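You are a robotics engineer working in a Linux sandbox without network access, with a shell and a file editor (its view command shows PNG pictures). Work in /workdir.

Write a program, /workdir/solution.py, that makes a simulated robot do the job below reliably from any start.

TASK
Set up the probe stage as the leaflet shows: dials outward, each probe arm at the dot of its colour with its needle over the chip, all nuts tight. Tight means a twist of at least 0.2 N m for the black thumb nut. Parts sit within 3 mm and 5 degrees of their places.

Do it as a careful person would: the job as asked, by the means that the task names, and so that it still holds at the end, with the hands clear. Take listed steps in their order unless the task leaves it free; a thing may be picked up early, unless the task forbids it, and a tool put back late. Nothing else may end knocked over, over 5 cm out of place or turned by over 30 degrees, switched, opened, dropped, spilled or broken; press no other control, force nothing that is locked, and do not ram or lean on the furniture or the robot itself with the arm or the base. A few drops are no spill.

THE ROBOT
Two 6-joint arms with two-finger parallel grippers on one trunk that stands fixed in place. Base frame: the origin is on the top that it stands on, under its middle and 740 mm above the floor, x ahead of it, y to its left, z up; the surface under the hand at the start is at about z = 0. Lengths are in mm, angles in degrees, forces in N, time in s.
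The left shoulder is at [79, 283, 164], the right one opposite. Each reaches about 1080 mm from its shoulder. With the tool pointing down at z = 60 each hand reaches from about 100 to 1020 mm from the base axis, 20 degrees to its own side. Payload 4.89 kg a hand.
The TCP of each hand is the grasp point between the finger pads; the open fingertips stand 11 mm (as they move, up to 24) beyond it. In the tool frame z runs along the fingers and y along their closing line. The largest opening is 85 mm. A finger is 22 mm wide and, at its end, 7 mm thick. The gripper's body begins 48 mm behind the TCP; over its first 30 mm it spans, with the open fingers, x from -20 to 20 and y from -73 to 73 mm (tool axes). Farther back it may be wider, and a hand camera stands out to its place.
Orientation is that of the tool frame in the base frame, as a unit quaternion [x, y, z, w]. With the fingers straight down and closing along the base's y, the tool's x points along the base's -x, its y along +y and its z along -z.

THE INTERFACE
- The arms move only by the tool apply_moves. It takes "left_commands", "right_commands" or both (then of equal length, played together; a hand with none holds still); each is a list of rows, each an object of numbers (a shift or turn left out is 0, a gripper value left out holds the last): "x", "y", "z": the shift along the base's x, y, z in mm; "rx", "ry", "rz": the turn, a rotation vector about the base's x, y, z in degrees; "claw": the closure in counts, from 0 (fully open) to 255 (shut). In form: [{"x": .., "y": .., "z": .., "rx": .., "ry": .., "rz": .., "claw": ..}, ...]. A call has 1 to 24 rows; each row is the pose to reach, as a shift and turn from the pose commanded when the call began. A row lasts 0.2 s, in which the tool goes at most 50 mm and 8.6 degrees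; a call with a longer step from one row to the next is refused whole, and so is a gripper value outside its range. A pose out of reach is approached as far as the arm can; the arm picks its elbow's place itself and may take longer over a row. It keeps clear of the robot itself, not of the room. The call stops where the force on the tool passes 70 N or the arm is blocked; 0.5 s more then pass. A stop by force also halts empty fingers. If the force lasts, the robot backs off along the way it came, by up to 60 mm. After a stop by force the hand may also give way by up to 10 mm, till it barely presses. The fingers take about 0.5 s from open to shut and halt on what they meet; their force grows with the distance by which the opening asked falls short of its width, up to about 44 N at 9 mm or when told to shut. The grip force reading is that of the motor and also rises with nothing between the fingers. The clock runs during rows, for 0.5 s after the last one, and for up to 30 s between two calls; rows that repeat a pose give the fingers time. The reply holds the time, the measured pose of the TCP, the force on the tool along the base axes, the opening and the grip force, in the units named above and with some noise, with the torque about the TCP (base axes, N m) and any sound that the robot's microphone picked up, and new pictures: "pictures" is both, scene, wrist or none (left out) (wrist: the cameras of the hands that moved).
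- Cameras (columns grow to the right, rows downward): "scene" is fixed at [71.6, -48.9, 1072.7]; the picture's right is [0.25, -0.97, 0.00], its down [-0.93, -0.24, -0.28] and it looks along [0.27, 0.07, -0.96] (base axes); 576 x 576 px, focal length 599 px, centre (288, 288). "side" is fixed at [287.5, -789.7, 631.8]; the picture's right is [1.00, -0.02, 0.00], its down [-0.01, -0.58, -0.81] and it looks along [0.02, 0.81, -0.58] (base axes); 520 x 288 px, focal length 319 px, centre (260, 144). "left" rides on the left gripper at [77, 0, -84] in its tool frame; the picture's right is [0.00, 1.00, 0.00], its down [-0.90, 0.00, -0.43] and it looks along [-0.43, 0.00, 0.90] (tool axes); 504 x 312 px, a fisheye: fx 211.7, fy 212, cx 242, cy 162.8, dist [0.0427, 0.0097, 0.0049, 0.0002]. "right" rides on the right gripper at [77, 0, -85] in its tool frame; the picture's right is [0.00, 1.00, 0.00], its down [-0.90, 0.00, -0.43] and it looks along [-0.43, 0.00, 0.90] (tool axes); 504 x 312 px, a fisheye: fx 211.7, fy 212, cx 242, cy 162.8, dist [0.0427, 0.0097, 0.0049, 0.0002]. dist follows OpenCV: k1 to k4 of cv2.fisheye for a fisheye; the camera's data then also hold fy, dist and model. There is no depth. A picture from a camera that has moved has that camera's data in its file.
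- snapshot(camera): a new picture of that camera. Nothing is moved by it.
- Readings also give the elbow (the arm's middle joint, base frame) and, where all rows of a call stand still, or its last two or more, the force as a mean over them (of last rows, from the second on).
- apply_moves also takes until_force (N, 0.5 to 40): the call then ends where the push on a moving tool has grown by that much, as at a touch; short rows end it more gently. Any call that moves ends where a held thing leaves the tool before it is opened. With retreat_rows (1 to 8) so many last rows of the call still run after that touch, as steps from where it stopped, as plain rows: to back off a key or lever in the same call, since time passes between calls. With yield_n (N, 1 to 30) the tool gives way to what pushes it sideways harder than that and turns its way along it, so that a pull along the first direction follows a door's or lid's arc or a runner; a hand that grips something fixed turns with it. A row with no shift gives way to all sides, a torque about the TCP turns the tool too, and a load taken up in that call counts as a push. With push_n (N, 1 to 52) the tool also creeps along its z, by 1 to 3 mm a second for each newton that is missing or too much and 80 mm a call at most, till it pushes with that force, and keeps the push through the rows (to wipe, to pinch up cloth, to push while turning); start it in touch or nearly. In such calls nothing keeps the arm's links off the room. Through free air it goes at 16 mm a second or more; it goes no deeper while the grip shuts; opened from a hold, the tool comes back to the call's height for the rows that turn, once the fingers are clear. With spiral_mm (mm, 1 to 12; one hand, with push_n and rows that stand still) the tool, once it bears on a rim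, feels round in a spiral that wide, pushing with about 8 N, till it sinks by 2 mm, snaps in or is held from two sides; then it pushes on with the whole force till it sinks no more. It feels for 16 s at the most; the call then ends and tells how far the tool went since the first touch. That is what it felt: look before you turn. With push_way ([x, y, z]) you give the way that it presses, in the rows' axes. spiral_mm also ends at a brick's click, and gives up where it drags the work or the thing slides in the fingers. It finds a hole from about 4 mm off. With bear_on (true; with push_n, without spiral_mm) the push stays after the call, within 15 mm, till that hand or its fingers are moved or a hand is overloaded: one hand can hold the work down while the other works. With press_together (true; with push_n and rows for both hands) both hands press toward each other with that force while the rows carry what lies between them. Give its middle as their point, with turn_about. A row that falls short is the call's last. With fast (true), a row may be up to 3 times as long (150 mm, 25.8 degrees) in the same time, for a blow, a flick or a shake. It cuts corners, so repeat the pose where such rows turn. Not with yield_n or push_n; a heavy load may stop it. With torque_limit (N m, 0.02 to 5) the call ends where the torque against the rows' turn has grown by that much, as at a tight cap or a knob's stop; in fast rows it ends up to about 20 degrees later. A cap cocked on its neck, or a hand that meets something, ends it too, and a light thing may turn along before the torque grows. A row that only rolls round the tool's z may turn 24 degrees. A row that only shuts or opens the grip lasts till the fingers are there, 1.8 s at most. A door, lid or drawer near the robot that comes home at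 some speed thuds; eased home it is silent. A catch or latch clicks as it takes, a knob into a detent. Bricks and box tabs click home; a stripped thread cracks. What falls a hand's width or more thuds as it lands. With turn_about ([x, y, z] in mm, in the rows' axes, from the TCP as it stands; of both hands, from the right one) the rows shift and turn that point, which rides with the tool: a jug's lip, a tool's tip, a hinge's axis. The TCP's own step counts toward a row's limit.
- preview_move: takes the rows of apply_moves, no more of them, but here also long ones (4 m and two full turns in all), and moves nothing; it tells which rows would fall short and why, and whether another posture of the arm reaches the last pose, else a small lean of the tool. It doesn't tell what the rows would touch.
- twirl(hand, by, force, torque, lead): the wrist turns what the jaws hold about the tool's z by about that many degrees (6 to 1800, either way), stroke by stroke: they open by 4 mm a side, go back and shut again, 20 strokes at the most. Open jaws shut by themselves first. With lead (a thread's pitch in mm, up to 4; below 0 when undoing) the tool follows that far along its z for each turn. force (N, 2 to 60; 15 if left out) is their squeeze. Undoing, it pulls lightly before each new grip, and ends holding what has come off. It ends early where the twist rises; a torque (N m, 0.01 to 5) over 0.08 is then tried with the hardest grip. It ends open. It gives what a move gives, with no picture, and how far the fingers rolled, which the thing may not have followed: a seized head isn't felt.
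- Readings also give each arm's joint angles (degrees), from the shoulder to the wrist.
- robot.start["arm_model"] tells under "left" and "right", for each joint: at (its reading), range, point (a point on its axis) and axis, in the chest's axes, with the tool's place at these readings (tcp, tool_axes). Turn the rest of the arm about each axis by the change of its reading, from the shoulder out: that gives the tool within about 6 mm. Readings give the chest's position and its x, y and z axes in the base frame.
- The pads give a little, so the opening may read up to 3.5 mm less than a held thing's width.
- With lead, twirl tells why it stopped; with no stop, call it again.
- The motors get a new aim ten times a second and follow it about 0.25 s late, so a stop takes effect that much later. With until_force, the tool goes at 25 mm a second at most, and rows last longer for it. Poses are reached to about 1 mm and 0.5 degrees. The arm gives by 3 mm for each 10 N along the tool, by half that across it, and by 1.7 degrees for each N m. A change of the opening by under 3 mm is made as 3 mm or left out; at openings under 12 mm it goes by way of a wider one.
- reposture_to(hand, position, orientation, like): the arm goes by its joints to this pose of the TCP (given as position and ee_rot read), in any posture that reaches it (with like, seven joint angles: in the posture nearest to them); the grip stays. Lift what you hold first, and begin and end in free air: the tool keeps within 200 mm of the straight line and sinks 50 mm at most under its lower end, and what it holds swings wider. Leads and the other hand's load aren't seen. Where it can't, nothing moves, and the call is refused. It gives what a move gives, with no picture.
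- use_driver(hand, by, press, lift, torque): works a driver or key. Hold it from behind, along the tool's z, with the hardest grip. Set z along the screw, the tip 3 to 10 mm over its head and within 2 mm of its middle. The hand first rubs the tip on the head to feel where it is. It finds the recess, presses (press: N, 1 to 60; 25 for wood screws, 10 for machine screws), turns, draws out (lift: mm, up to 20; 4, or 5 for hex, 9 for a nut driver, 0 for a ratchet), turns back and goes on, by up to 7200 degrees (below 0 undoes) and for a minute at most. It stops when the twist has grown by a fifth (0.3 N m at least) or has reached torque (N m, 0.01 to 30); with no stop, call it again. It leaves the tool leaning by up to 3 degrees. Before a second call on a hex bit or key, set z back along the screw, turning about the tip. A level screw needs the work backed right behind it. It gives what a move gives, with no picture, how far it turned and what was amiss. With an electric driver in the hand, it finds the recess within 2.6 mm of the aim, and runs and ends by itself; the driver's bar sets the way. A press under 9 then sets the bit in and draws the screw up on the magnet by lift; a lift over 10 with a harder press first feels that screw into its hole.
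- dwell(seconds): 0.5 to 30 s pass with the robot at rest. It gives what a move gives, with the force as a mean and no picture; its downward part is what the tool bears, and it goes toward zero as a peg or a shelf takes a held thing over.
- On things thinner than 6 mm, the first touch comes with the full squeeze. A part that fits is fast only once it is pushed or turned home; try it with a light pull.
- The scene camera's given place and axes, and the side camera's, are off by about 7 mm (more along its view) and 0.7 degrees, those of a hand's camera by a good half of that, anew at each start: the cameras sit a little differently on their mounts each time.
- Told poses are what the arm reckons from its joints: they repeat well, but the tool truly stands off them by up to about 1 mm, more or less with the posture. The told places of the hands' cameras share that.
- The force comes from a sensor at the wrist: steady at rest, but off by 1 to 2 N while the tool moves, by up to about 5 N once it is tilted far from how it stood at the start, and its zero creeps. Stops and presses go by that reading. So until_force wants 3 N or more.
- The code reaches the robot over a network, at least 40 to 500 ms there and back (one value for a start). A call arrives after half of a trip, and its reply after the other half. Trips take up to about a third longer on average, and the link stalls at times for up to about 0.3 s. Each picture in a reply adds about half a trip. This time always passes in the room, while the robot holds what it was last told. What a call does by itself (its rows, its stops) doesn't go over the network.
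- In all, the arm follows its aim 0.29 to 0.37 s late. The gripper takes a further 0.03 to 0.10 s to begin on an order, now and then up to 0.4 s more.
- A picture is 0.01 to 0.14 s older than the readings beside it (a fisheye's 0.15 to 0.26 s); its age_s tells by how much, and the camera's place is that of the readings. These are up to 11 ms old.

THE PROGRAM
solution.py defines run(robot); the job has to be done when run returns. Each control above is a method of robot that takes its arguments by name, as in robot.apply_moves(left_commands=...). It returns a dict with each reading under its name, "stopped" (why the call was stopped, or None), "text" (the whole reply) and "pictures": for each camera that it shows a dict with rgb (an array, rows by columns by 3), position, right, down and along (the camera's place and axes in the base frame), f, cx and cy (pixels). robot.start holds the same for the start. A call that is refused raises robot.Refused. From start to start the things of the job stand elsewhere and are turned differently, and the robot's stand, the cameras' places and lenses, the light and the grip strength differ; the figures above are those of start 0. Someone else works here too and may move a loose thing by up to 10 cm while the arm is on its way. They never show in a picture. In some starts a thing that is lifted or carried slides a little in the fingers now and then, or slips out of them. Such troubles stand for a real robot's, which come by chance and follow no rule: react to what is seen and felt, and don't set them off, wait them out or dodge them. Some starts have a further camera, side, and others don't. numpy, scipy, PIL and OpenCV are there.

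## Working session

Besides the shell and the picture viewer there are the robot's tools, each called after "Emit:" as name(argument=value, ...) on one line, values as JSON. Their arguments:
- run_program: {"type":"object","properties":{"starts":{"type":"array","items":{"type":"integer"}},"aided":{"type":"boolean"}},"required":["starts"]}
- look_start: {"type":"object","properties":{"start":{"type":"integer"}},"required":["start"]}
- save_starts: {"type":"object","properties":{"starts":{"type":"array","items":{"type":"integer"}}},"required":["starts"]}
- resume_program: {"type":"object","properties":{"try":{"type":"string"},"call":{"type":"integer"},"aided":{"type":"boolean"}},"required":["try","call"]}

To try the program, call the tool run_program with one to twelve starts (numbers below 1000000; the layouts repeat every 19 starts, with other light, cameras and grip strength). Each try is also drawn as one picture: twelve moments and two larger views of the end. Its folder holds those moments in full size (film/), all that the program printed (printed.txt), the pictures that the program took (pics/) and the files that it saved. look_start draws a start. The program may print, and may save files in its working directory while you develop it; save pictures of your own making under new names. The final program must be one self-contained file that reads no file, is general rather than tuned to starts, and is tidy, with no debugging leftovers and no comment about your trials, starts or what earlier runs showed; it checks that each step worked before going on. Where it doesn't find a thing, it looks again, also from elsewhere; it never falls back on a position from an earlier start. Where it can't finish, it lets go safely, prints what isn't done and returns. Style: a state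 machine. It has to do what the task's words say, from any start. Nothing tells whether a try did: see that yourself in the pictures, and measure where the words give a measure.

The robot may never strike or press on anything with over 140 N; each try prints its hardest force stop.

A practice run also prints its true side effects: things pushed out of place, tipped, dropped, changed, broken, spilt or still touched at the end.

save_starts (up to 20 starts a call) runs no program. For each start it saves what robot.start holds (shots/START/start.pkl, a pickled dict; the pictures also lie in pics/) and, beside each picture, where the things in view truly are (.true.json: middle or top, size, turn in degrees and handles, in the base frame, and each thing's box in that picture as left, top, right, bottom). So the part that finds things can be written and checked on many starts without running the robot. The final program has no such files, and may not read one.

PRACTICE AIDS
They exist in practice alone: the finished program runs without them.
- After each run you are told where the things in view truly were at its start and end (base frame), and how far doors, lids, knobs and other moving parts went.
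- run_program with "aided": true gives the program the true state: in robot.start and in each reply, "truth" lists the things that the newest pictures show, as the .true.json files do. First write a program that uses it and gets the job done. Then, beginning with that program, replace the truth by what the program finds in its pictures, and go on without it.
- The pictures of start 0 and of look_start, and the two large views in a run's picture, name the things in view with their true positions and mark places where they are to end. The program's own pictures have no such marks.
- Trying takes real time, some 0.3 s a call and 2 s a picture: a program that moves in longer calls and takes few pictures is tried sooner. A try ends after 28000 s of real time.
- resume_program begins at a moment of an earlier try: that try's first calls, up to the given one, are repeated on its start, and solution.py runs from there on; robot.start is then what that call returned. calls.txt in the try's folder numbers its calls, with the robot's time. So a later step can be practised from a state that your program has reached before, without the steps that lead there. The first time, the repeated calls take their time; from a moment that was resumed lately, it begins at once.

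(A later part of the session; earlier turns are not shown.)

```bash
cd /workdir; head -16 runs/006_start1/printed.txt | cut -c1-200
```

```text
start 98 121.0 [315.7, 58.7, 103.3] q7 -10.6 F [-0.5, -0.3, 0.9] T [0.05, -0.09, 0.0] o 25.7 26.9 ["stopped in row 5 (right hand): the force on the tool changed by as much as was asked; the commanded 
press 100 122.1 [315.7, 58.7, 103.3] q7 -10.6 F [-0.4, -0.1, 0.7] T [0.06, -0.08, 0.01] o 25.7 26.9 []
first 105 124.6 [316.8, 60.1, 102.7] q7 164.7 F [2.2, 6.4, 1.5] T [0.08, -0.02, 0.02] o 25.7 27.0 []
open 108 126.3 [316.7, 60.1, 102.6] q7 165.0 F [-0.1, 0.0, 0.3] T [0.01, -0.03, 0.0] o 37.6 0.1 []
back 110 130.2 [315.4, 58.7, 101.5] q7 -165.2 F [0.0, 0.0, 0.6] T [0.0, 0.0, 0.0] o 37.6 0.0 []
shut 111 131.5 [315.4, 58.7, 101.6] q7 -165.1 F [0.1, -0.3, 1.2] T [0.01, -0.01, 0.01] o 26.1 26.6 []
turn 121 135.4 [316.0, 58.5, 100.7] q7 164.9 F [0.5, -0.5, 0.4] T [0.07, 0.08, 0.02] o 26.1 27.3 []
open 123 136.7 [316.0, 58.5, 100.7] q7 164.9 F [0.4, -0.2, 0.2] T [0.04, 0.06, 0.0] o 38.0 0.2 []
back 125 140.6 [315.9, 58.8, 101.2] q7 -165.2 F [-0.1, -0.1, 0.2] T [0.04, -0.02, -0.02] o 38.0 0.1 []
shut 127 141.9 [315.8, 59.0, 101.1] q7 -165.1 F [-0.2, 0.5, 0.8] T [0.08, 0.02, -0.02] o 26.1 26.6 []
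turn 138 145.8 [316.1, 58.8, 100.2] q7 165.0 F [0.2, -0.2, 0.2] T [0.09, -0.07, 0.02] o 26.1 27.5 []
open 140 147.1 [316.1, 58.6, 100.2] q7 165.0 F [-0.2, -0.3, 0.2] T [0.03, -0.04, -0.01] o 38.0 0.1 []
refused row 1 steps farther than a row can; nothing moved
back 140 147.1 [316.1, 58.6, 100.2] q7 165.0 F [-0.2, -0.3, 0.2] T [0.03, -0.04, -0.01] o 38.0 0.1 []
shut 142 148.8 [316.1, 58.6, 100.3] q7 165.0 F [0.0, -0.2, 0.5] T [0.04, -0.03, 0.01] o 26.1 26.8 []
refused the rows must be a list of 1 to 24 entries
```

```bash
cd /workdir; ls; ls dev dev/src runs; wc -l dev/src/* dev/*.py
```

```text
dev
pics
runs
shots
solution.py
start0
v
dev:
cal0.py
cam0.py
corr1.npy
corr1b.npy
e1.py
e2.py
e3.py
e4.py
e5.py
geo.py
mont.py
src
t1.py
t2.py
t3.py
t4.py
t5.py
t6.py
t7.py
xlib.py

dev/src:
00_head.py
10_geometry.py
20_body.py
30_model.py
40_picture.py

runs:
002_start0
003_start1
004_start1
005_start1
006_start1
   11 dev/src/00_head.py
  167 dev/src/10_geometry.py
  115 dev/src/20_body.py
   56 dev/src/30_model.py
  139 dev/src/40_picture.py
   25 dev/cal0.py
   22 dev/cam0.py
   25 dev/e1.py
   34 dev/e2.py
   27 dev/e3.py
   32 dev/e4.py
   30 dev/e5.py
   17 dev/geo.py
   15 dev/mont.py
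   19 dev/t1.py
   13 dev/t2.py
   20 dev/t3.py
   10 dev/t4.py
   52 dev/t5.py
   12 dev/t6.py
   33 dev/t7.py
   53 dev/xlib.py
  927 total
```

```bash
cd /workdir; cat dev/src/00_head.py dev/src/10_geometry.py dev/src/20_body.py
```

```text
"""Sets up the probe stage: chuck, chip carrier, positioners, probe arms and thumb nuts."""

import functools
import itertools
import math

import cv2
import numpy as np
from scipy import ndimage
from scipy.spatial.transform import Rotation

# --------------------------------------------------------------------------------------
# Geometry: poses are 4 x 4 matrices, lengths are in mm and angles in degrees
# --------------------------------------------------------------------------------------

X, Y, Z = np.eye(3)


def unit(v):
    v = np.asarray(v, float)
    return v / (np.linalg.norm(v, axis=-1, keepdims=True) + 1e-12)


def turn(axis, degrees):
    """Rotation matrix about an axis."""
    return cv2.Rodrigues(unit(axis) * math.radians(degrees))[0]


def turn_by(vector):
    """Rotation matrix of a rotation vector."""
    return cv2.Rodrigues(np.radians(np.asarray(vector, float)))[0]


def turn_vector(R):
    return Rotation.from_matrix(R).as_rotvec(degrees=True)


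def angle(a, b):
    return math.degrees(math.acos(np.clip(unit(a) @ unit(b), -1, 1)))


def wrap(degrees, period=360):
    return (degrees + period / 2) % period - period / 2


def heading(v):
    return math.degrees(math.atan2(v[1], v[0]))


def pose(position=(0, 0, 0), R=None):
    T = np.eye(4)
    T[:3, 3] = position
    if R is not None:
        T[:3, :3] = R
    return T


def inverse(T):
    return pose(-T[:3, :3].T @ T[:3, 3], T[:3, :3].T)


def apply(T, points):
    return np.asarray(points, float) @ T[:3, :3].T + T[:3, 3]


def shifted(T, shift):
    """The pose moved along the axes of the frame that it is given in."""
    return pose(T[:3, 3] + shift, T[:3, :3])


def nudged(T, step):
    """The pose moved by a shift and a rotation vector in its own axes."""
    return T @ pose(step[:3], turn_by(step[3:]))


def difference(A, B):
    """The shift and rotation vector, in the axes of A, that lead from A to B."""
    D = inverse(A) @ B
    return np.r_[D[:3, 3], turn_vector(D[:3, :3])]


def between(A, B, share):
    vector = turn_vector(B[:3, :3] @ A[:3, :3].T)
    return pose(A[:3, 3] + share * (B[:3, 3] - A[:3, 3]), turn_by(share * vector) @ A[:3, :3])


def frame_along(z, y_hint=Y):
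    """Axes with the given z, and with y as near to the hint as can be."""
    z = unit(z)
    x = np.cross(y_hint, z)
    x = unit(x if np.linalg.norm(x) > 1e-6 else np.cross(z, [0.6, 0.0, 0.8]))
    return np.column_stack([x, np.cross(z, x), z])


class Solids:
    """A set of boxes and cylinders; a cylinder stands along the z axis of its frame."""

    def __init__(self, frames=(), halves=(), rounds=()):
        self.frames = np.array(frames, float).reshape(-1, 4, 4)
        self.halves = np.array(halves, float).reshape(-1, 3)
        self.rounds = np.array(rounds, bool)

    def __add__(self, other):
        return Solids(np.concatenate([self.frames, other.frames]),
                      np.concatenate([self.halves, other.halves]),
                      np.concatenate([self.rounds, other.rounds]))

    def at(self, T):
        return Solids(T @ self.frames, self.halves, self.rounds)

    def grown(self, margin):
        return Solids(self.frames, self.halves + margin, self.rounds)

    def near(self, point, radius):
        keep = self.distances(np.array([point], float))[:, 0] < radius
        return Solids(self.frames[keep], self.halves[keep], self.rounds[keep])

    def local(self, points):
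        return (points[None] - self.frames[:, None, :3, 3]) @ self.frames[:, :3, :3]

    def distances(self, points):
        local = self.local(points)
        q = np.abs(local) - self.halves[:, None]
        r = self.rounds
        q[r, :, 0] = np.hypot(local[r, :, 0], local[r, :, 1]) - self.halves[r, :1]
        q[r, :, 1] = -1e3
        return np.linalg.norm(np.maximum(q, 0), axis=2) + np.minimum(q.max(axis=2), 0)

    def distance(self, points):
        """Signed distance of each point from the nearest solid."""
        points = np.asarray(points, float).reshape(-1, 3)
        return self.distances(points).min(axis=0, initial=1e3)

    def hide(self, points, eye):
        """Tells for each point whether a solid stands between it and the eye."""
        start = self.local(points)
        way = self.local(eye[None]) - start + 1e-9
        ends = np.stack([(-self.halves[:, None] - start) / way, (self.halves[:, None] - start) / way])
        enter, leave = ends.min(axis=0), ends.max(axis=0)
        r = self.rounds
        a = (way[r, :, :2] ** 2).sum(axis=2)
        b = (way[r, :, :2] * start[r, :, :2]).sum(axis=2)
        c = (start[r, :, :2] ** 2).sum(axis=2) - self.halves[r, :1] ** 2
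        root = np.sqrt(np.maximum(b * b - a * c, 0))
        enter[r, :, 0], leave[r, :, 0] = (-b - root) / a, (-b + root) / a
        return (np.maximum(enter.max(axis=2), 0) < np.minimum(leave.min(axis=2), 1)).any(axis=0)

    def surface(self, spacing):
        """Points all over the surfaces, edges included."""
        clouds = []
        for T, half, is_round in zip(self.frames, self.halves, self.rounds):
            ticks = [np.linspace(-1, 1, int(2 * h / spacing) + 2) for h in half]
            grid = np.stack(np.meshgrid(*ticks), axis=-1).reshape(-1, 3)
            grid = grid[np.abs(grid).max(axis=1) == 1]
            if is_round:
                grid[:, :2] = unit(grid[:, :2]) * np.abs(grid[:, :2]).max(axis=1, keepdims=True)
            clouds.append(apply(T, grid * half))
        return np.concatenate(clouds)


def box(low, high):
    low, high = np.array(low, float), np.array(high, float)
    return Solids([pose((low + high) / 2)], [np.abs(high - low) / 2], [False])


def cylinder(a, b, radius):
    a, b = np.array(a, float), np.array(b, float)
    return Solids([pose((a + b) / 2, frame_along(b - a))],
                  [[radius, radius, np.linalg.norm(b - a) / 2]], [True])


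def bar(a, b, width, thickness):
    """A box from a to b whose width lies along x."""
    a, b = np.array(a, float), np.array(b, float)
    return Solids([pose((a + b) / 2, frame_along(b - a, X))],
                  [[thickness / 2, width / 2, np.linalg.norm(b - a) / 2]], [False])


# --------------------------------------------------------------------------------------
# The robot's own body
# --------------------------------------------------------------------------------------

HANDS = ("left", "right")
OTHER = {"left": "right", "right": "left"}
SIDE = {"left": 1.0, "right": -1.0}
FULL_OPENING = 85.2
LENS = np.array([77.0, 0.0, -84.5])
FINGERS_DOWN = np.diag([-1.0, 1.0, -1.0])

MAST = (cylinder((-3, 0, 0), (-3, 0, 50), 50) + cylinder((-3, 0, 50), (-3, 0, 82), 36)
        + box((-122, -29, 78), (73, 29, 97)) + cylinder((0, 0, 95), (-210, 0, 1000), 22))


def tool_pose(position, yaw=0.0, pitch=0.0):
    """Fingers down; at yaw 0 the camera looks ahead, and a positive pitch raises its gaze."""
    return pose(position, turn(Z, yaw) @ turn(Y, -pitch) @ FINGERS_DOWN)


def finger_link(opening):
    """The inner link of a finger as (y, z) in the tool frame."""
    y = (opening - FULL_OPENING) / 2 + 37.0
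    return y, math.sqrt(57.5 ** 2 - y ** 2)


def fingertip(opening):
    """How far the fingertips stand beyond the TCP."""
    return finger_link(opening)[1] - 33.3


def pads(opening):
    tip, inner = fingertip(opening), opening / 2
    return (box((-11, inner, tip - 37.5), (11, inner + 7.5, tip))
            + box((-11, -inner, tip - 37.5), (11, -inner - 7.5, tip)))


def linkage(opening):
    """All of the gripper but its pads and camera, in the tool frame."""
    y, z = finger_link(opening)
    swing = math.atan2(37, 44) - math.atan2(y, z)
    crank = (30.6 + 31.7 * math.cos(swing - 0.12), -83.5 + 31.7 * math.sin(swing - 0.12))
    solids = cylinder((0, 0, -142), (0, 0, -86), 38) + box((-29, -40, -90), (29, 40, -66))
    for s in (1, -1):
        inner, outer = (0, s * (13.2 + y), z - 77.5), (0, s * (31.2 + y), z - 84.0)
        solids += bar((0, s * 13.2, -77.5), inner, 39, 12)
        solids += bar((0, s * crank[0], crank[1]), outer, 27, 12)
        solids += bar(outer, (0, s * (opening / 2 + 5), z - 56), 16, 7)
        for joint, half in ((inner, 19.5), (outer, 13.5), ((0, s * crank[0], crank[1]), 13.5)):
            solids += cylinder(joint - half * X, joint + half * X, 6.5)
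    return solids


CAMERA_CASE = box((56, -23, -122), (104, 23, -76)) + box((30, -10, -140), (80, 10, -105))


@functools.lru_cache(maxsize=None)
def hand_points(opening):
    """Points on the pads, and on the rest of the hand, in the tool frame."""
    return pads(opening).surface(3.0), (linkage(opening) + CAMERA_CASE).surface(9.0)


class Linkage:
    """Kinematics of one arm with its elbow up, from the arm model that the robot tells."""

    def __init__(self, hand, model, chest):
        points, tcp = np.array(model["point"], float), np.array(model["tcp"], float)
        across = unit(model["axis"][1])
        self.side = SIDE[hand]
        self.base = points[0] + chest
        self.offsets = (points[[1, 3, 5]] - points[0]) @ across
        self.upper = np.linalg.norm(np.cross(points[3] - points[1], across))
        self.lower = np.linalg.norm(points[4] - points[3])
        self.wrist = abs((points[6] - points[5]) @ unit(model["axis"][5]))
        self.hand = np.linalg.norm(np.cross(tcp - points[5], unit(model["axis"][5])))
        self.ranges = np.array(model["range"], float)[[0, 1, 3, 4, 5, 6]]

    def solve(self, T):
        """Joint angles and the chain of joint centres for a tool pose, or None."""
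        tool = T[:3, 2]
        centre = T[:3, 3] - self.hand * tool
        reach = math.hypot(*(centre - self.base)[:2])
        if reach < abs(self.offsets[2]) + 5:
            return None
        facing = heading(centre - self.base) - math.degrees(math.asin(self.offsets[2] / reach))
        ahead, across = turn(Z, facing)[:, :2].T
        axis = unit(np.cross(tool, across))
        forearm_end = centre - self.wrist * axis + (self.offsets[1] - self.offsets[2]) * across
        out, up = (forearm_end - self.base) @ ahead, (forearm_end - self.base)[2]
        bend = (out ** 2 + up ** 2 - self.upper ** 2 - self.lower ** 2) / (2 * self.upper * self.lower)
        if abs(bend) > 1:
            return None
        bend = math.acos(bend)
        lean = math.atan2(out, up) - math.atan2(self.lower * math.sin(bend),
                                                self.upper + self.lower * math.cos(bend))
        elbow = self.base + self.upper * (math.sin(lean) * ahead + math.cos(lean) * Z)
        joints = np.array([
            -self.side * wrap(facing), math.degrees(lean), math.degrees(bend),
            math.degrees(lean + bend + math.atan2(axis[2], axis @ ahead)),
            angle(tool, -self.side * across),
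            self.side * math.degrees(math.atan2(T[:3, 1] @ -axis, T[:3, 0] @ -axis))])
        inward = np.sign(self.offsets[0]) * across
        shoulder, wrist_top = self.base + self.offsets[0] * across, centre - self.wrist * axis
        links = [(self.base - 164 * Z, self.base - 150 * Z, 77), (self.base - 150 * Z, self.base + 12 * Z, 63),
                 (self.base, shoulder + 15 * inward, 63), (shoulder, elbow + self.offsets[0] * across, 54),
                 (elbow + self.offsets[0] * across + 15 * inward, elbow, 62),
                 (elbow + self.offsets[1] * across, forearm_end, 44),
                 (forearm_end - 15 * inward, wrist_top, 44), (wrist_top - 15 * axis, centre, 44),
                 (centre - 18 * tool, centre + 95 * tool, 42)]
        return joints, links

    def within_range(self, joints, margin=3.0):
        return bool(np.all(joints > self.ranges[:, 0] + margin) and np.all(joints < self.ranges[:, 1] - margin))
```

```bash
cd /workdir; cat dev/src/30_model.py dev/src/40_picture.py; cat dev/geo.py dev/xlib.py
```

```text
# --------------------------------------------------------------------------------------
# Models of the kit's parts
# --------------------------------------------------------------------------------------

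def line(a, b, darker=(0, 0, 0), piece=4.0):
    """Edge pieces as rows of point, half tangent and the way to the darker side, if known."""
    a, b = np.array(a, float), np.array(b, float)
    n = max(1, round(np.linalg.norm(b - a) / piece))
    points = a + (np.arange(n)[:, None] + 0.5) / n * (b - a)
    return np.hstack([points, np.tile((b - a) / (2 * n), (n, 1)), np.tile(darker, (n, 1))])


def loop(corners, dark=0, piece=4.0):
    """A polygon's edges; dark is 1 where it is darker inside and -1 where it is brighter."""
    corners = np.array(corners, float)
    return np.vstack([line(a, b, dark * unit(corners.mean(axis=0) - (a + b) / 2), piece)
                      for a, b in zip(corners, np.roll(corners, -1, axis=0))])


def rectangle(x0, x1, y0, y1, z):
    return [(x0, y0, z), (x1, y0, z), (x1, y1, z), (x0, y1, z)]


def circle(centre, radius, count, axis=Z):
    turns = np.arange(count) * 2 * np.pi / count
    return centre + radius * np.column_stack([np.cos(turns), np.sin(turns)]) @ frame_along(axis)[:, :2].T


def ring(centre, radius, dark=0, axis=Z):
    count = int(np.clip(radius * 1.6, 12, 40))
    out = circle(np.zeros(3), 1.0, count, axis)
    return np.hstack([centre + radius * out, np.cross(axis, out) * np.pi * radius / count, -dark * out])


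def moved_edges(edges, T):
    return np.hstack([apply(T, edges[:, :3]), edges[:, 3:6] @ T[:3, :3].T, edges[:, 6:] @ T[:3, :3].T])


class Model:
    """A rigid thing: its solids, its sharp edges and its round sides (a, b, radius, dark)."""

    def __init__(self, solids, edges, barrels=()):
        self.solids, self.edges, self.barrels = solids, np.vstack(edges), barrels
        self.core = solids.grown(-0.12)

    def outline(self, eye):
        """The edge pieces that an eye in the model's frame sees."""
        edges = [self.edges]
        for a, b, radius, dark in self.barrels:
            a, b = np.array(a, float), np.array(b, float)
            side = unit(np.cross(b - a, eye - a))
            edges += [line(a + s * radius * side, b + s * radius * side, -dark * s * side) for s in (1, -1)]
        edges = np.vstack(edges)
        return np.split(edges[~self.core.hide(edges[:, :3], eye)], 3, axis=1)


# --------------------------------------------------------------------------------------
# Pictures, and fitting the edges of a model to them
# --------------------------------------------------------------------------------------

class Picture:
    """A hand camera's picture with its place, the hand's pose and the hand's own outline."""

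    FIELD = 1.08

    def __init__(self, data, tool, opening, mount):
        u, _, vt = np.linalg.svd(np.column_stack([data["right"], data["down"], data["along"]]))
        self.told = pose(data["position"], u @ vt)
        self.eye = nudged(self.told, mount)
        self.tool = tool
        self.hand = (pads(opening) + linkage(opening)).at(tool)
        self.focal = np.array([data["f"], data["fy"]], float)
        self.centre = np.array([data["cx"], data["cy"]], float)
        self.distortion = np.array(data["dist"], float)
        self.image = cv2.GaussianBlur(np.asarray(data["rgb"], np.float32), (0, 0), 0.6)
        self.size = np.array(self.image.shape[1::-1])

    def bend(self, theta):
        k, t = self.distortion, theta * theta
        return theta * (1 + t * (k[0] + t * (k[1] + t * (k[2] + t * k[3]))))

    def pixels(self, local):
        """Pixels of points that are given in the camera's frame."""
        r = np.hypot(local[..., 0], local[..., 1]) + 1e-9
        scale = self.bend(np.arctan2(r, local[..., 2])) / r
        return local[..., :2] * scale[..., None] * self.focal + self.centre

    def project(self, points):
        return self.pixels(apply(inverse(self.eye), points))

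    def rays(self, pixels):
        flat = (np.asarray(pixels, float) - self.centre) / self.focal
        r = np.linalg.norm(flat, axis=-1, keepdims=True) + 1e-9
        table = np.linspace(0, 1.5, 300)
        theta = np.interp(r, self.bend(table), table)
        return np.concatenate([flat / r * np.sin(theta), np.cos(theta)], axis=-1) @ self.eye[:3, :3].T

    def on_level(self, pixels, height):
        """Where the rays of these pixels meet a level plane."""
        rays = self.rays(pixels)
        return self.eye[:3, 3] + rays * (height - self.eye[2, 3]) / np.minimum(rays[..., 2:], -0.05)

    def inside(self, pixels, margin=4):
        return (np.all((pixels > margin) & (pixels < self.size - 1 - margin), axis=-1)
                & (np.linalg.norm((pixels - self.centre) / self.focal, axis=-1) < self.FIELD))

    def sample(self, pixels, layer=None):
        layer = self.image if layer is None else layer
        flat = pixels.reshape(-1, 2).astype(np.float32)
        rows = np.concatenate([flat, np.zeros((-len(flat) % 1024, 2), np.float32)]).reshape(-1, 1024, 2)
        values = cv2.remap(layer, rows, None, cv2.INTER_LINEAR, borderMode=cv2.BORDER_REPLICATE)
        return values.reshape(-1, *layer.shape[2:])[:len(flat)].reshape(pixels.shape[:-1] + layer.shape[2:])


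class Edges:
    """What one picture shows of a model's edges: for each piece, the line that it was found on."""

    STEP = 0.5

    def __init__(self, picture, model, T, reach, others):
        eye = picture.eye[:3, 3]
        points, tangents, darker = model.outline(apply(inverse(T), eye))
        world = apply(T, points)
        pixels = picture.project(world)
        along = picture.project(world + tangents @ T[:3, :3].T) - pixels
        seen = picture.inside(pixels) & (np.linalg.norm(along, axis=1) > 0.4)
        seen[seen] = ~(picture.hand.grown(0.8) + others).hide(world[seen], eye)
        self.picture, self.points = picture, points[seen]
        pixels, along, darker = pixels[seen], along[seen], darker[seen]
        self.normals = unit(along[:, ::-1] * [1, -1])
        self.lines, self.weights, self.found = np.zeros((3, len(pixels)))
        if not len(pixels):
            return
        sign = np.sign(((picture.project(world[seen] + darker @ T[:3, :3].T) - pixels) * self.normals).sum(axis=1))
        sign[~darker.any(axis=1)] = 0
        offsets = np.arange(-reach - 1, reach + 1.01, self.STEP)
        grid = (pixels[:, None, None] + np.array([-0.67, 0, 0.67])[:, None, None] * along[:, None, None]
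                + offsets[:, None] * self.normals[:, None, None])
        profile = picture.sample(grid).mean(axis=1)
        slope = profile[:, 2:] - profile[:, :-2]
        strength = np.sqrt((slope ** 2).mean(axis=2)) * (slope.sum(axis=2) * sign[:, None] <= 0)
        middle = strength[:, 1:-1]
        peaks = middle * ((middle >= strength[:, :-2]) & (middle > strength[:, 2:]))
        best = (np.sqrt(peaks) * np.exp(-0.5 * (offsets[2:-2] / reach) ** 2)).argmax(axis=1)
        row = np.arange(len(best))
        low, top, high = strength[row, best], peaks[row, best], strength[row, best + 2]
        self.found = offsets[best + 2] + self.STEP * np.clip(
            0.5 * (low - high) / np.minimum(low - 2 * top + high, -1e-6), -0.5, 0.5)
        self.lines = (pixels * self.normals).sum(axis=1) + self.found
        faint = 2.5 + 0.025 * profile.mean(axis=(1, 2))
        self.weights = top ** 3 / (top ** 3 + faint ** 3)

    def misses(self, relative):
        """Distances in pixels from the found lines, for the model's pose in the camera's frame."""
        return (self.picture.pixels(apply(relative, self.points)) * self.normals).sum(axis=1) - self.lines


def fit_edges(pictures, model, poses, spreads, reaches, others=Solids()):
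    """Finds the parameters that put the model's edges on those of the pictures.

    poses(x, picture) gives the camera's and the model's pose; x starts at zero and is drawn
    there as if it had the standard deviations in spreads. Returns x and the share of the
    visible edges that the pictures confirm.
    """
    x, scale = np.zeros(len(spreads)), np.asarray(spreads, float)

    def misses(at):
        pairs = (poses(at, e.picture) for e in edges)
        return np.concatenate([e.misses(inverse(eye) @ T) for e, (eye, T) in zip(edges, pairs)])

    for reach in reaches:
        edges = []
        for picture in pictures:
            picture.eye, T = poses(x, picture)
            edges.append(Edges(picture, model, T, reach, others))
        weights = np.concatenate([e.weights for e in edges])
        if len(weights) < 8:
            return x, 0.0
        miss = misses(x)
        slopes = np.column_stack([(misses(x + 0.01 * d) - miss) / 0.01 for d in np.eye(len(x))])
        step, noise = np.zeros(len(x)), max(0.35, reach / 4)
        for width in (2.0, 1.4, 1.0, 1.0):
            w = weights / (1 + ((miss + slopes @ step) / (width * noise * 1.5)) ** 2) ** 2 / (2 * noise) ** 2
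            step = np.linalg.solve(slopes.T @ (slopes * w[:, None]) + np.diag(scale ** -2),
                                   -slopes.T @ (w * miss) - x / scale ** 2)
        x = x + step
    return x, float(np.mean(weights * np.exp(-0.5 * (misses(x) / 0.6) ** 2)))


def fit_pose(pictures, model, T, spreads, reaches=(4, 3, 2, 1.5, 1.5), others=Solids()):
    """Refines a model's pose; the spreads are along and about its own axes."""
    x, support = fit_edges(pictures, model, lambda x, p: (p.eye, nudged(T, x)), spreads, reaches, others)
    return nudged(T, x), support


import pickle,glob
for f in sorted(glob.glob('dev/src/[01234]*.py')): exec(open(f).read())
np.set_printoptions(precision=2, suppress=True, linewidth=160)
from scipy.optimize import least_squares
import sys; sys.path.insert(0,'dev'); from mont import mont
def P(s,mount):
    h=s['cam']; T=pose(s['last'][h+'_position'],Rotation.from_quat(s['last'][h+'_ee_rot']).as_matrix())
    p=Picture(s['pic'],T,s['last'][h+'_opening'],mount); p.h=h; p.rgb=s['pic']['rgb']; return p
def draw(p,model,T,half=60,sc=4,extra=None):
    c=p.project(T[:3,3]+[0,0,8]); x0,y0=int(c[0]-half),int(c[1]-half)
    M=np.array([[sc,0,(-x0+.5)*sc-.5],[0,sc,(-y0+.5)*sc-.5]],float)
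    im=cv2.warpAffine(np.ascontiguousarray(np.clip(p.image,0,255).astype(np.uint8)[...,::-1]),M,(int(2*half*sc),)*2,flags=cv2.INTER_CUBIC)
    e=Edges(p,model,T,1.5,Solids())
    for q,n,w,f in zip(p.project(apply(T,e.points)),e.normals,e.weights,e.found):
        a=M[:,:2]@q+M[:,2]; t=np.array([n[1],-n[0]])*sc*.7
        cv2.line(im,tuple(((a-t)*16).astype(int)),tuple(((a+t)*16).astype(int)),(0,255,0) if w>.4 and abs(f)<.7 else (255,0,255),1,cv2.LINE_AA,4)
    return im
import numpy as np, cv2, pickle, time, math
from scipy.spatial.transform import Rotation as Rot, Slerp
np.set_printoptions(precision=2, suppress=True, linewidth=160)
DOWN = np.array([[-1.,0,0],[0,1,0],[0,0,-1]])
def rz(a): return Rot.from_euler('z',a,degrees=True).as_matrix()
def ry(a): return Rot.from_euler('y',a,degrees=True).as_matrix()
def rx(a): return Rot.from_euler('x',a,degrees=True).as_matrix()
def tool(yaw=0,pitch=0,roll=0):
    # pitch>0: fingers point forward (camera looks more level)
    return rz(yaw)@ry(-pitch)@rx(roll)@DOWN
CAM=np.array([77,0,-84.5])
class X:
    def __init__(s,robot):
        s.r=robot; s.last=robot.start; s.cmd={}; s.shots=[]
        for h in('left','right'): s.sync(h)
    def pose(s,h):
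        return np.array(s.last[h+'_position'],float), Rot.from_quat(s.last[h+'_ee_rot']).as_matrix()
    def sync(s,h): s.cmd[h]=s.pose(h)
    def rows(s,h,p,R,step=45,turn=8,claw=None):
        p0,R0=s.cmd[h]; d=np.array(p,float)-p0; rv=Rot.from_matrix(R@R0.T).as_rotvec(degrees=True)
        n=max(1,int(math.ceil(max(np.linalg.norm(d)/step,np.linalg.norm(rv)/turn))))
        return d,rv,n
    def go(s,h,p,R=None,step=45,turn=8,claw=None,hold=0,**kw):
        if R is None: R=s.cmd[h][1]
        while True:
            d,rv,n=s.rows(h,p,R,step,turn)
            m=min(n,24-hold); rows=[]
            for i in range(1,m+1):
                f=i/n; r=dict(zip(('x','y','z','rx','ry','rz'),map(float,np.r_[d*f,rv*f])))
                if claw is not None: r['claw']=int(claw)
                rows.append(r)
            if m==n: rows+= [rows[-1]]*hold
            s.last=s.r.apply_moves(**{h+'_commands':rows},**kw)
            p0,R0=s.cmd[h]; f=m/n
            s.cmd[h]=(p0+d*f,Rot.from_rotvec(rv*f,degrees=True).as_matrix()@R0)
            if s.last['stopped']:
                print('STOP',s.last['stopped']); s.sync(h); return s.last
            if m==n: break
        e=s.pose(h)[0]-s.cmd[h][0]
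        if np.linalg.norm(e)>2.5: print('off',e,[l for l in s.last['text'].split(chr(10)) if 'reach' in l]); s.sync(h)
        return s.last
    def claw(s,h,c,n=1):
        s.last=s.r.apply_moves(**{h+'_commands':[{'claw':int(c)}]*n}); return s.last
    def snap(s,cam,tag=''):
        o=s.r.snapshot(camera=cam)
        d={k:v for k,v in o.items() if k!='pictures'}
        s.shots.append(dict(tag=tag,cam=cam,pic=o['pictures'][cam],read=d,last={k:v for k,v in s.last.items() if k!='pictures'}))
        return o
    def view(s,h,target,dist,yaw,pitch,tag='',**kw):
        R=tool(yaw,pitch); al=R@np.array([-.429,0,.903])
        c=np.array(target,float)-al*dist
        s.go(h,c-R@CAM,R,hold=1,**kw); return s.snap(h,tag)
    def save(s): pickle.dump(s.shots,open('shots.pkl','wb'))
```

```bash
cd /workdir; cat dev/t5.py dev/t7.py dev/mont.py; cat dev/e5.py
```

```text
exec(open('dev/geo.py').read())
S=pickle.load(open('runs/003_start1/shots.pkl','rb')); C=np.load('dev/corr1.npy')
names='top dotr ang dotR studR studtop tipr thr f0 f1 fw fh ft fl pinr pinh lx lw lh plate0'.split()
g0=np.array([26,7,32,122,82,80,2,62,56,108,18,5,2.5,10,5,8,-83,26,9,12.])
def stage(g):
    g=dict(zip(names,g)); z=g['top']
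    sol=box((-95,-130,g['plate0']),(95,130,z))+cylinder((0,0,z),(0,0,z+g['pinh']),g['pinr'])
    E=[loop(rectangle(-95,95,-130,130,z),0,8),ring((0,0,z+g['pinh']),g['pinr']-.8),loop(rectangle(g['lx']-g['lh'],g['lx']+g['lh'],-g['lw'],g['lw'],z),-1)]
    B=[((0,0,z),(0,0,z+g['pinh']-1),g['pinr'],0)]
    for a in (90-g['ang'],90+g['ang'],-90+g['ang'],-90-g['ang']):
        T=pose((0,0,0),turn(Z,a)); t=g['ft']; h=z+g['fh']; w=g['fw']
        sol+=(cylinder((g['studR'],0,z),(g['studR'],0,g['studtop']-2),3)+box((g['f0'],-w,z),(g['f0']+t,w,h))+box((g['f1'],-w,z),(g['f1']-t,w,h))).at(T)
        e=[ring((g['dotR'],0,z),g['dotr'],-1),ring((g['studR'],0,g['studtop']),g['tipr'])]
        for f,d in ((g['f0'],1),(g['f1'],-1)):
            e+=[line((f,-w,h),(f,w,h),-d*X),line((f+d*t,-w+t,h),(f+d*t,w-t,h))]
            for s in (1,-1): e+=[line((f,s*w,h),(f+d*g['fl'],s*w,h),s*Y,5),line((f+d*g['fl'],s*w,h),(f+d*g['fl'],s*(w-t),h),d*X)]
        E.append(moved_edges(np.vstack(e),T)); B.append((apply(T,(g['studR'],0,64)),apply(T,(g['studR'],0,76)),3,0))
    return Model(sol,E,B)
def joint(pics,build,g0,x0,poses,reaches,gs=2.):
    g=g0.copy(); x=x0.copy()
    for reach in reaches:
        m=build(g); Es=[]
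        for k,p in enumerate(pics):
            p.eye,T=poses(x,k,p); e=Edges(p,m,T,reach,Solids()); e.eye=apply(inverse(T),p.eye[:3,3]); e.T=T
            Es.append(e)
        def allpts(m,eye):
            hide=m.core.hide; m.core.hide=lambda P,e:np.zeros(len(P),bool); r=m.outline(eye)[0]; m.core.hide=hide; return r
        ms=[build(g+1e-3*d) for d in np.eye(len(g))]
        for e in Es:
            A=allpts(m,e.eye); idx=np.linalg.norm(e.points[:,None]-A[None],axis=2).argmin(1) if len(e.points) else np.zeros(0,int)
            D=[]
            for mm in ms:
                Bq=allpts(mm,e.eye); D.append((Bq-A)[idx]/1e-3 if Bq.shape==A.shape else 0*A[idx])
            e.D=np.array(D); e.p0=e.points.copy()
        def res(v):
            r=[]
            for k,e in enumerate(Es):
                e.points=e.p0+np.tensordot(v[len(x):],e.D,1); eye,T=poses(v[:len(x)],k,e.picture); r.append(e.misses(inverse(eye)@T)*np.sqrt(e.weights))
            return np.concatenate(r+[(g+v[len(x):]-g0)/gs*.3,(v[:len(x)]-x0)*poses.prior])
        o=least_squares(res,np.r_[x,0*g],loss='cauchy',f_scale=max(.3,reach/5),max_nfev=8)
        x=o.x[:len(x)]; g=g+o.x[len(x):]
    print('median miss',np.median(np.abs(o.fun)))
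    return g,x
if __name__=='__main__':
    ks=list(range(20))+[37]
    pics=[P(S[k],C[int(S[k]['cam']=='left')]) for k in ks]
    def poses(x,k,p): return nudged(p.told,x[:6] if p.h=='right' else x[6:12]), pose((273+x[12],-10+x[13],0),turn(Z,x[14]))@nudged(np.eye(4),np.r_[x[15+3*k:18+3*k],0,0,0])
    poses.prior=np.r_[np.zeros(15),np.ones(3*len(ks))*1.5]
    g,x=joint(pics,stage,g0,np.r_[C.ravel(),0,0,0,np.zeros(3*len(ks))],poses,(3,3,2,2,1.5,1.5))
    print(dict(zip(names,g.round(2).tolist()))); print(x[:12].reshape(2,6),x[12:15]); print(x[15:].reshape(-1,3).T)
    np.save('dev/corr1b.npy',x[:12].reshape(2,6))
    mont([draw(pics[k],stage(g),poses(x,k,pics[k])[1]@pose((0,0,0)),150,2.6) for k in (8,13)],2,1,'v/a.png')
exec(open('dev/t5.py').read().split("if __name__")[0])
C=np.array([[-3.05,1.75,3.44,-0.44,-0.5,-0.05],[1.01,-1.58,-9.22,-0.23,-0.05,-0.19]])
def run(name,names,g0,build,T0,ks,half=45):
    names=names.split(); b=lambda g:build(**dict(zip(names,g)))
    pics=[P(S[k],C[int(S[k]['cam']=='left')]) for k in ks]
    def poses(x,k,p): return p.eye, nudged(T0,np.r_[x[:3],0,0,x[3]])@pose(x[4+3*k:7+3*k])
    poses.prior=np.r_[np.zeros(4),np.ones(3*len(ks))*3]
    g,x=joint(pics,b,np.array(g0,float),np.zeros(4+3*len(ks)),poses,(3,2,2,1.5,1.5,1.5))
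    print(name,dict(zip(names,g.round(2).tolist()))); print(x[:4],x[4:].reshape(-1,3).std(0))
    return [draw(pics[k],b(g),poses(x,k,pics[k])[1],half,160/half) for k in range(len(ks))]
def pos(L,W,floor,gi,go,hr,d0,d1,dz,dr,seam):
    H=34; sol=box((-L,-W,0),(L,W,floor))+box((-L,go,0),(L,W,H))+box((-L,-go,0),(L,-W,H))+cylinder((d0,0,dz),(d1,0,dz),dr)
    E=[loop(rectangle(-L,L,-W,W,0),0,4.1),ring((0,0,floor),hr,1),ring((d0,0,dz),dr,0,X),ring((d1,0,dz),dr,0,X)]
    for s in(1,-1):
        E+=[loop(rectangle(-L,L,s*go,s*W,H),0,4.1),line((-L,s*gi,floor),(L,s*gi,floor),piece=4.1),line((s*L,-gi,floor),(s*L,gi,floor),piece=4.1)]
        E+=[line((t*L,s*W,0),(t*L,s*W,H),piece=4.1) for t in(1,-1)]
    return Model(sol,E,[((d0,0,dz),(d1,0,dz),dr,1)])
ims=run('pos','L W floor gi go hr d0 d1 dz dr seam',[22,14,30,6.5,8,3.7,26,35,19,6.2,10],pos,pose((306,180.5,8),turn(Z,90)),[20,21,22,23,24,25,26,29])[:6]
def arm(x0,x1,W,H,hr,rr,rz,re):
    sol=box((x0,-W,0),(x1,W,H))+cylinder((x0,0,rz),(re,0,rz),rr)
    E=[loop(rectangle(x0,x1,-W,W,z),0,4.1) for z in(0,H)]+[line((x,y,0),(x,y,H),piece=4.1) for x in(x0,x1) for y in(-W,W)]+[ring((0,0,H),hr,1),line((re,-1,rz),(re,1,rz))]
    return Model(sol,E,[((x0,0,rz),(re,0,rz),rr,0)])
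ims+=run('arm','x0 x1 W H hr rr rz re',[-26,22,6,12,3.6,1.6,6,-62],arm,pose((250,230,16),turn(Z,90)),[21,23,24,26,27,28,29],60)[1:]
def nut(R,H,br,hr,bz):
    return Model(cylinder((0,0,0),(0,0,H),R),[ring((0,0,0),R,1),ring((0,0,H),R,0),ring((0,0,bz),br,-1),ring((0,0,bz),hr,1)],[((0,0,0),(0,0,H),R,1)])
ims+=run('nut','R H br hr bz',[12.8,13.5,5,3,14],nut,pose((244,288,8)),[22,26,27,28],22)
def chuck(R,ri,H):
    return Model(cylinder((0,0,0),(0,0,H),R),[ring((0,0,0),R,0),ring((0,0,H),R,0),ring((0,0,H),ri,0)])
ims+=run('chuck','R ri H',[27,19,16],chuck,pose((355,360,8)),[32,33],55)
def chip(R,H,pw,ph,dw):
    return Model(cylinder((0,0,0),(0,0,H),R)+box((-pw,-pw,H),(pw,pw,ph)),[ring((0,0,0),R,0),ring((0,0,H),R,0),loop(rectangle(-pw,pw,-pw,pw,ph),1,4.1),loop(rectangle(-pw,pw,-pw,pw,H),1,4.1),loop(rectangle(-dw,dw,-dw,dw,15),-1)])
ims+=run('chip','R H pw ph dw',[18,12,11.5,14,6],chip,pose((454,-260,8),turn(Z,-2)),[34,35,36],40)
mont(ims,6,1,'v/a.png')
import cv2, numpy as np, sys
def mont(ims, cols, scale, out, labels=None):
    ims=[cv2.resize(i,None,fx=scale,fy=scale,interpolation=cv2.INTER_CUBIC) for i in ims]
    H=max(i.shape[0] for i in ims); W=max(i.shape[1] for i in ims)
    rows=(len(ims)+cols-1)//cols
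    o=np.zeros((rows*H,cols*W,3),np.uint8)
    for k,i in enumerate(ims):
        if i.ndim==2: i=cv2.cvtColor(i,cv2.COLOR_GRAY2BGR)
        i=i.copy()
        if labels: cv2.putText(i,str(labels[k]),(3,13),cv2.FONT_HERSHEY_SIMPLEX,.45,(0,0,255),1)
        o[k//cols*H:k//cols*H+i.shape[0],k%cols*W:k%cols*W+i.shape[1]]=i
    cv2.imwrite(out,o)
if __name__=='__main__':
    out,cols,scale=sys.argv[1],int(sys.argv[2]),float(sys.argv[3])
    mont([cv2.imread(f) for f in sys.argv[4:]],cols,scale,out,[f.split('/')[-1][:-4] for f in sys.argv[4:]])
def cl(o): return int(round(np.clip((85.2-o)/85.2*255,0,255)))
def show(x,h,tag):
    l=x.last; print(tag,round(time.time()-T0),l['clock'],l[h+'_position'],'q7',l[h+'_joint angles'][6],'F',l[h+'_force'],'T',l[h+'_ft_torque'],'o',l[h+'_opening'],l[h+'_gripper_force'],[t[:150] for t in l['text'].split('\n') if not t.startswith(('left_','right_','chest','clock')) and 'joints allow' not in t])
T0=time.time()
def run(robot):
    x=X(robot); h='right'
    def roll(by,claw=None,dz=0,step=23.5,**kw):
        n=int(math.ceil(abs(by)/step)); rows=[{'rz':-by*(i+1)/n,'z':dz*(i+1)/n} for i in range(n)]
        try: x.last=robot.apply_moves(right_commands=rows,**kw)
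        except robot.Refused as e:
            print('refused',e); return roll(by,claw,0,step,**kw) if dz else None
        x.sync(h)
    q=lambda:x.last[h+'_joint angles'][6]
    show(x,h,'start')
    x.last=robot.apply_moves(right_commands=[{'z':-0.8}]); show(x,h,'press')
    roll(165-q(),dz=-.5,torque_limit=0.15); show(x,h,'first')
    for i in range(8):
        x.claw(h,cl(38)); show(x,h,'open')
        roll(-165-q(),step=23.5 if i<2 else 60,**({} if i<2 else {'fast':True})); show(x,h,'back')
        x.claw(h,255); show(x,h,'shut')
        roll(165-q(),dz=-1.15,torque_limit=0.15); show(x,h,'turn')
        if x.last['stopped']: break
    x.last=robot.dwell(seconds=.5); show(x,h,'dwell')
    x.last=robot.twirl(hand=h,by=120,force=30,torque=0.4,lead=1.25); show(x,h,'twirl'); x.sync(h)
    x.claw(h,255); show(x,h,'shut')
    for i in range(6):
        roll(.5); show(x,h,'probe')
    x.claw(h,cl(38)); x.go(h,x.cmd[h][0]+[0,0,60]); x.snap(h,'end')
    for t in x.shots[-1]['read']['truth']:
        if t['centre'][2]>50: print(t)
```

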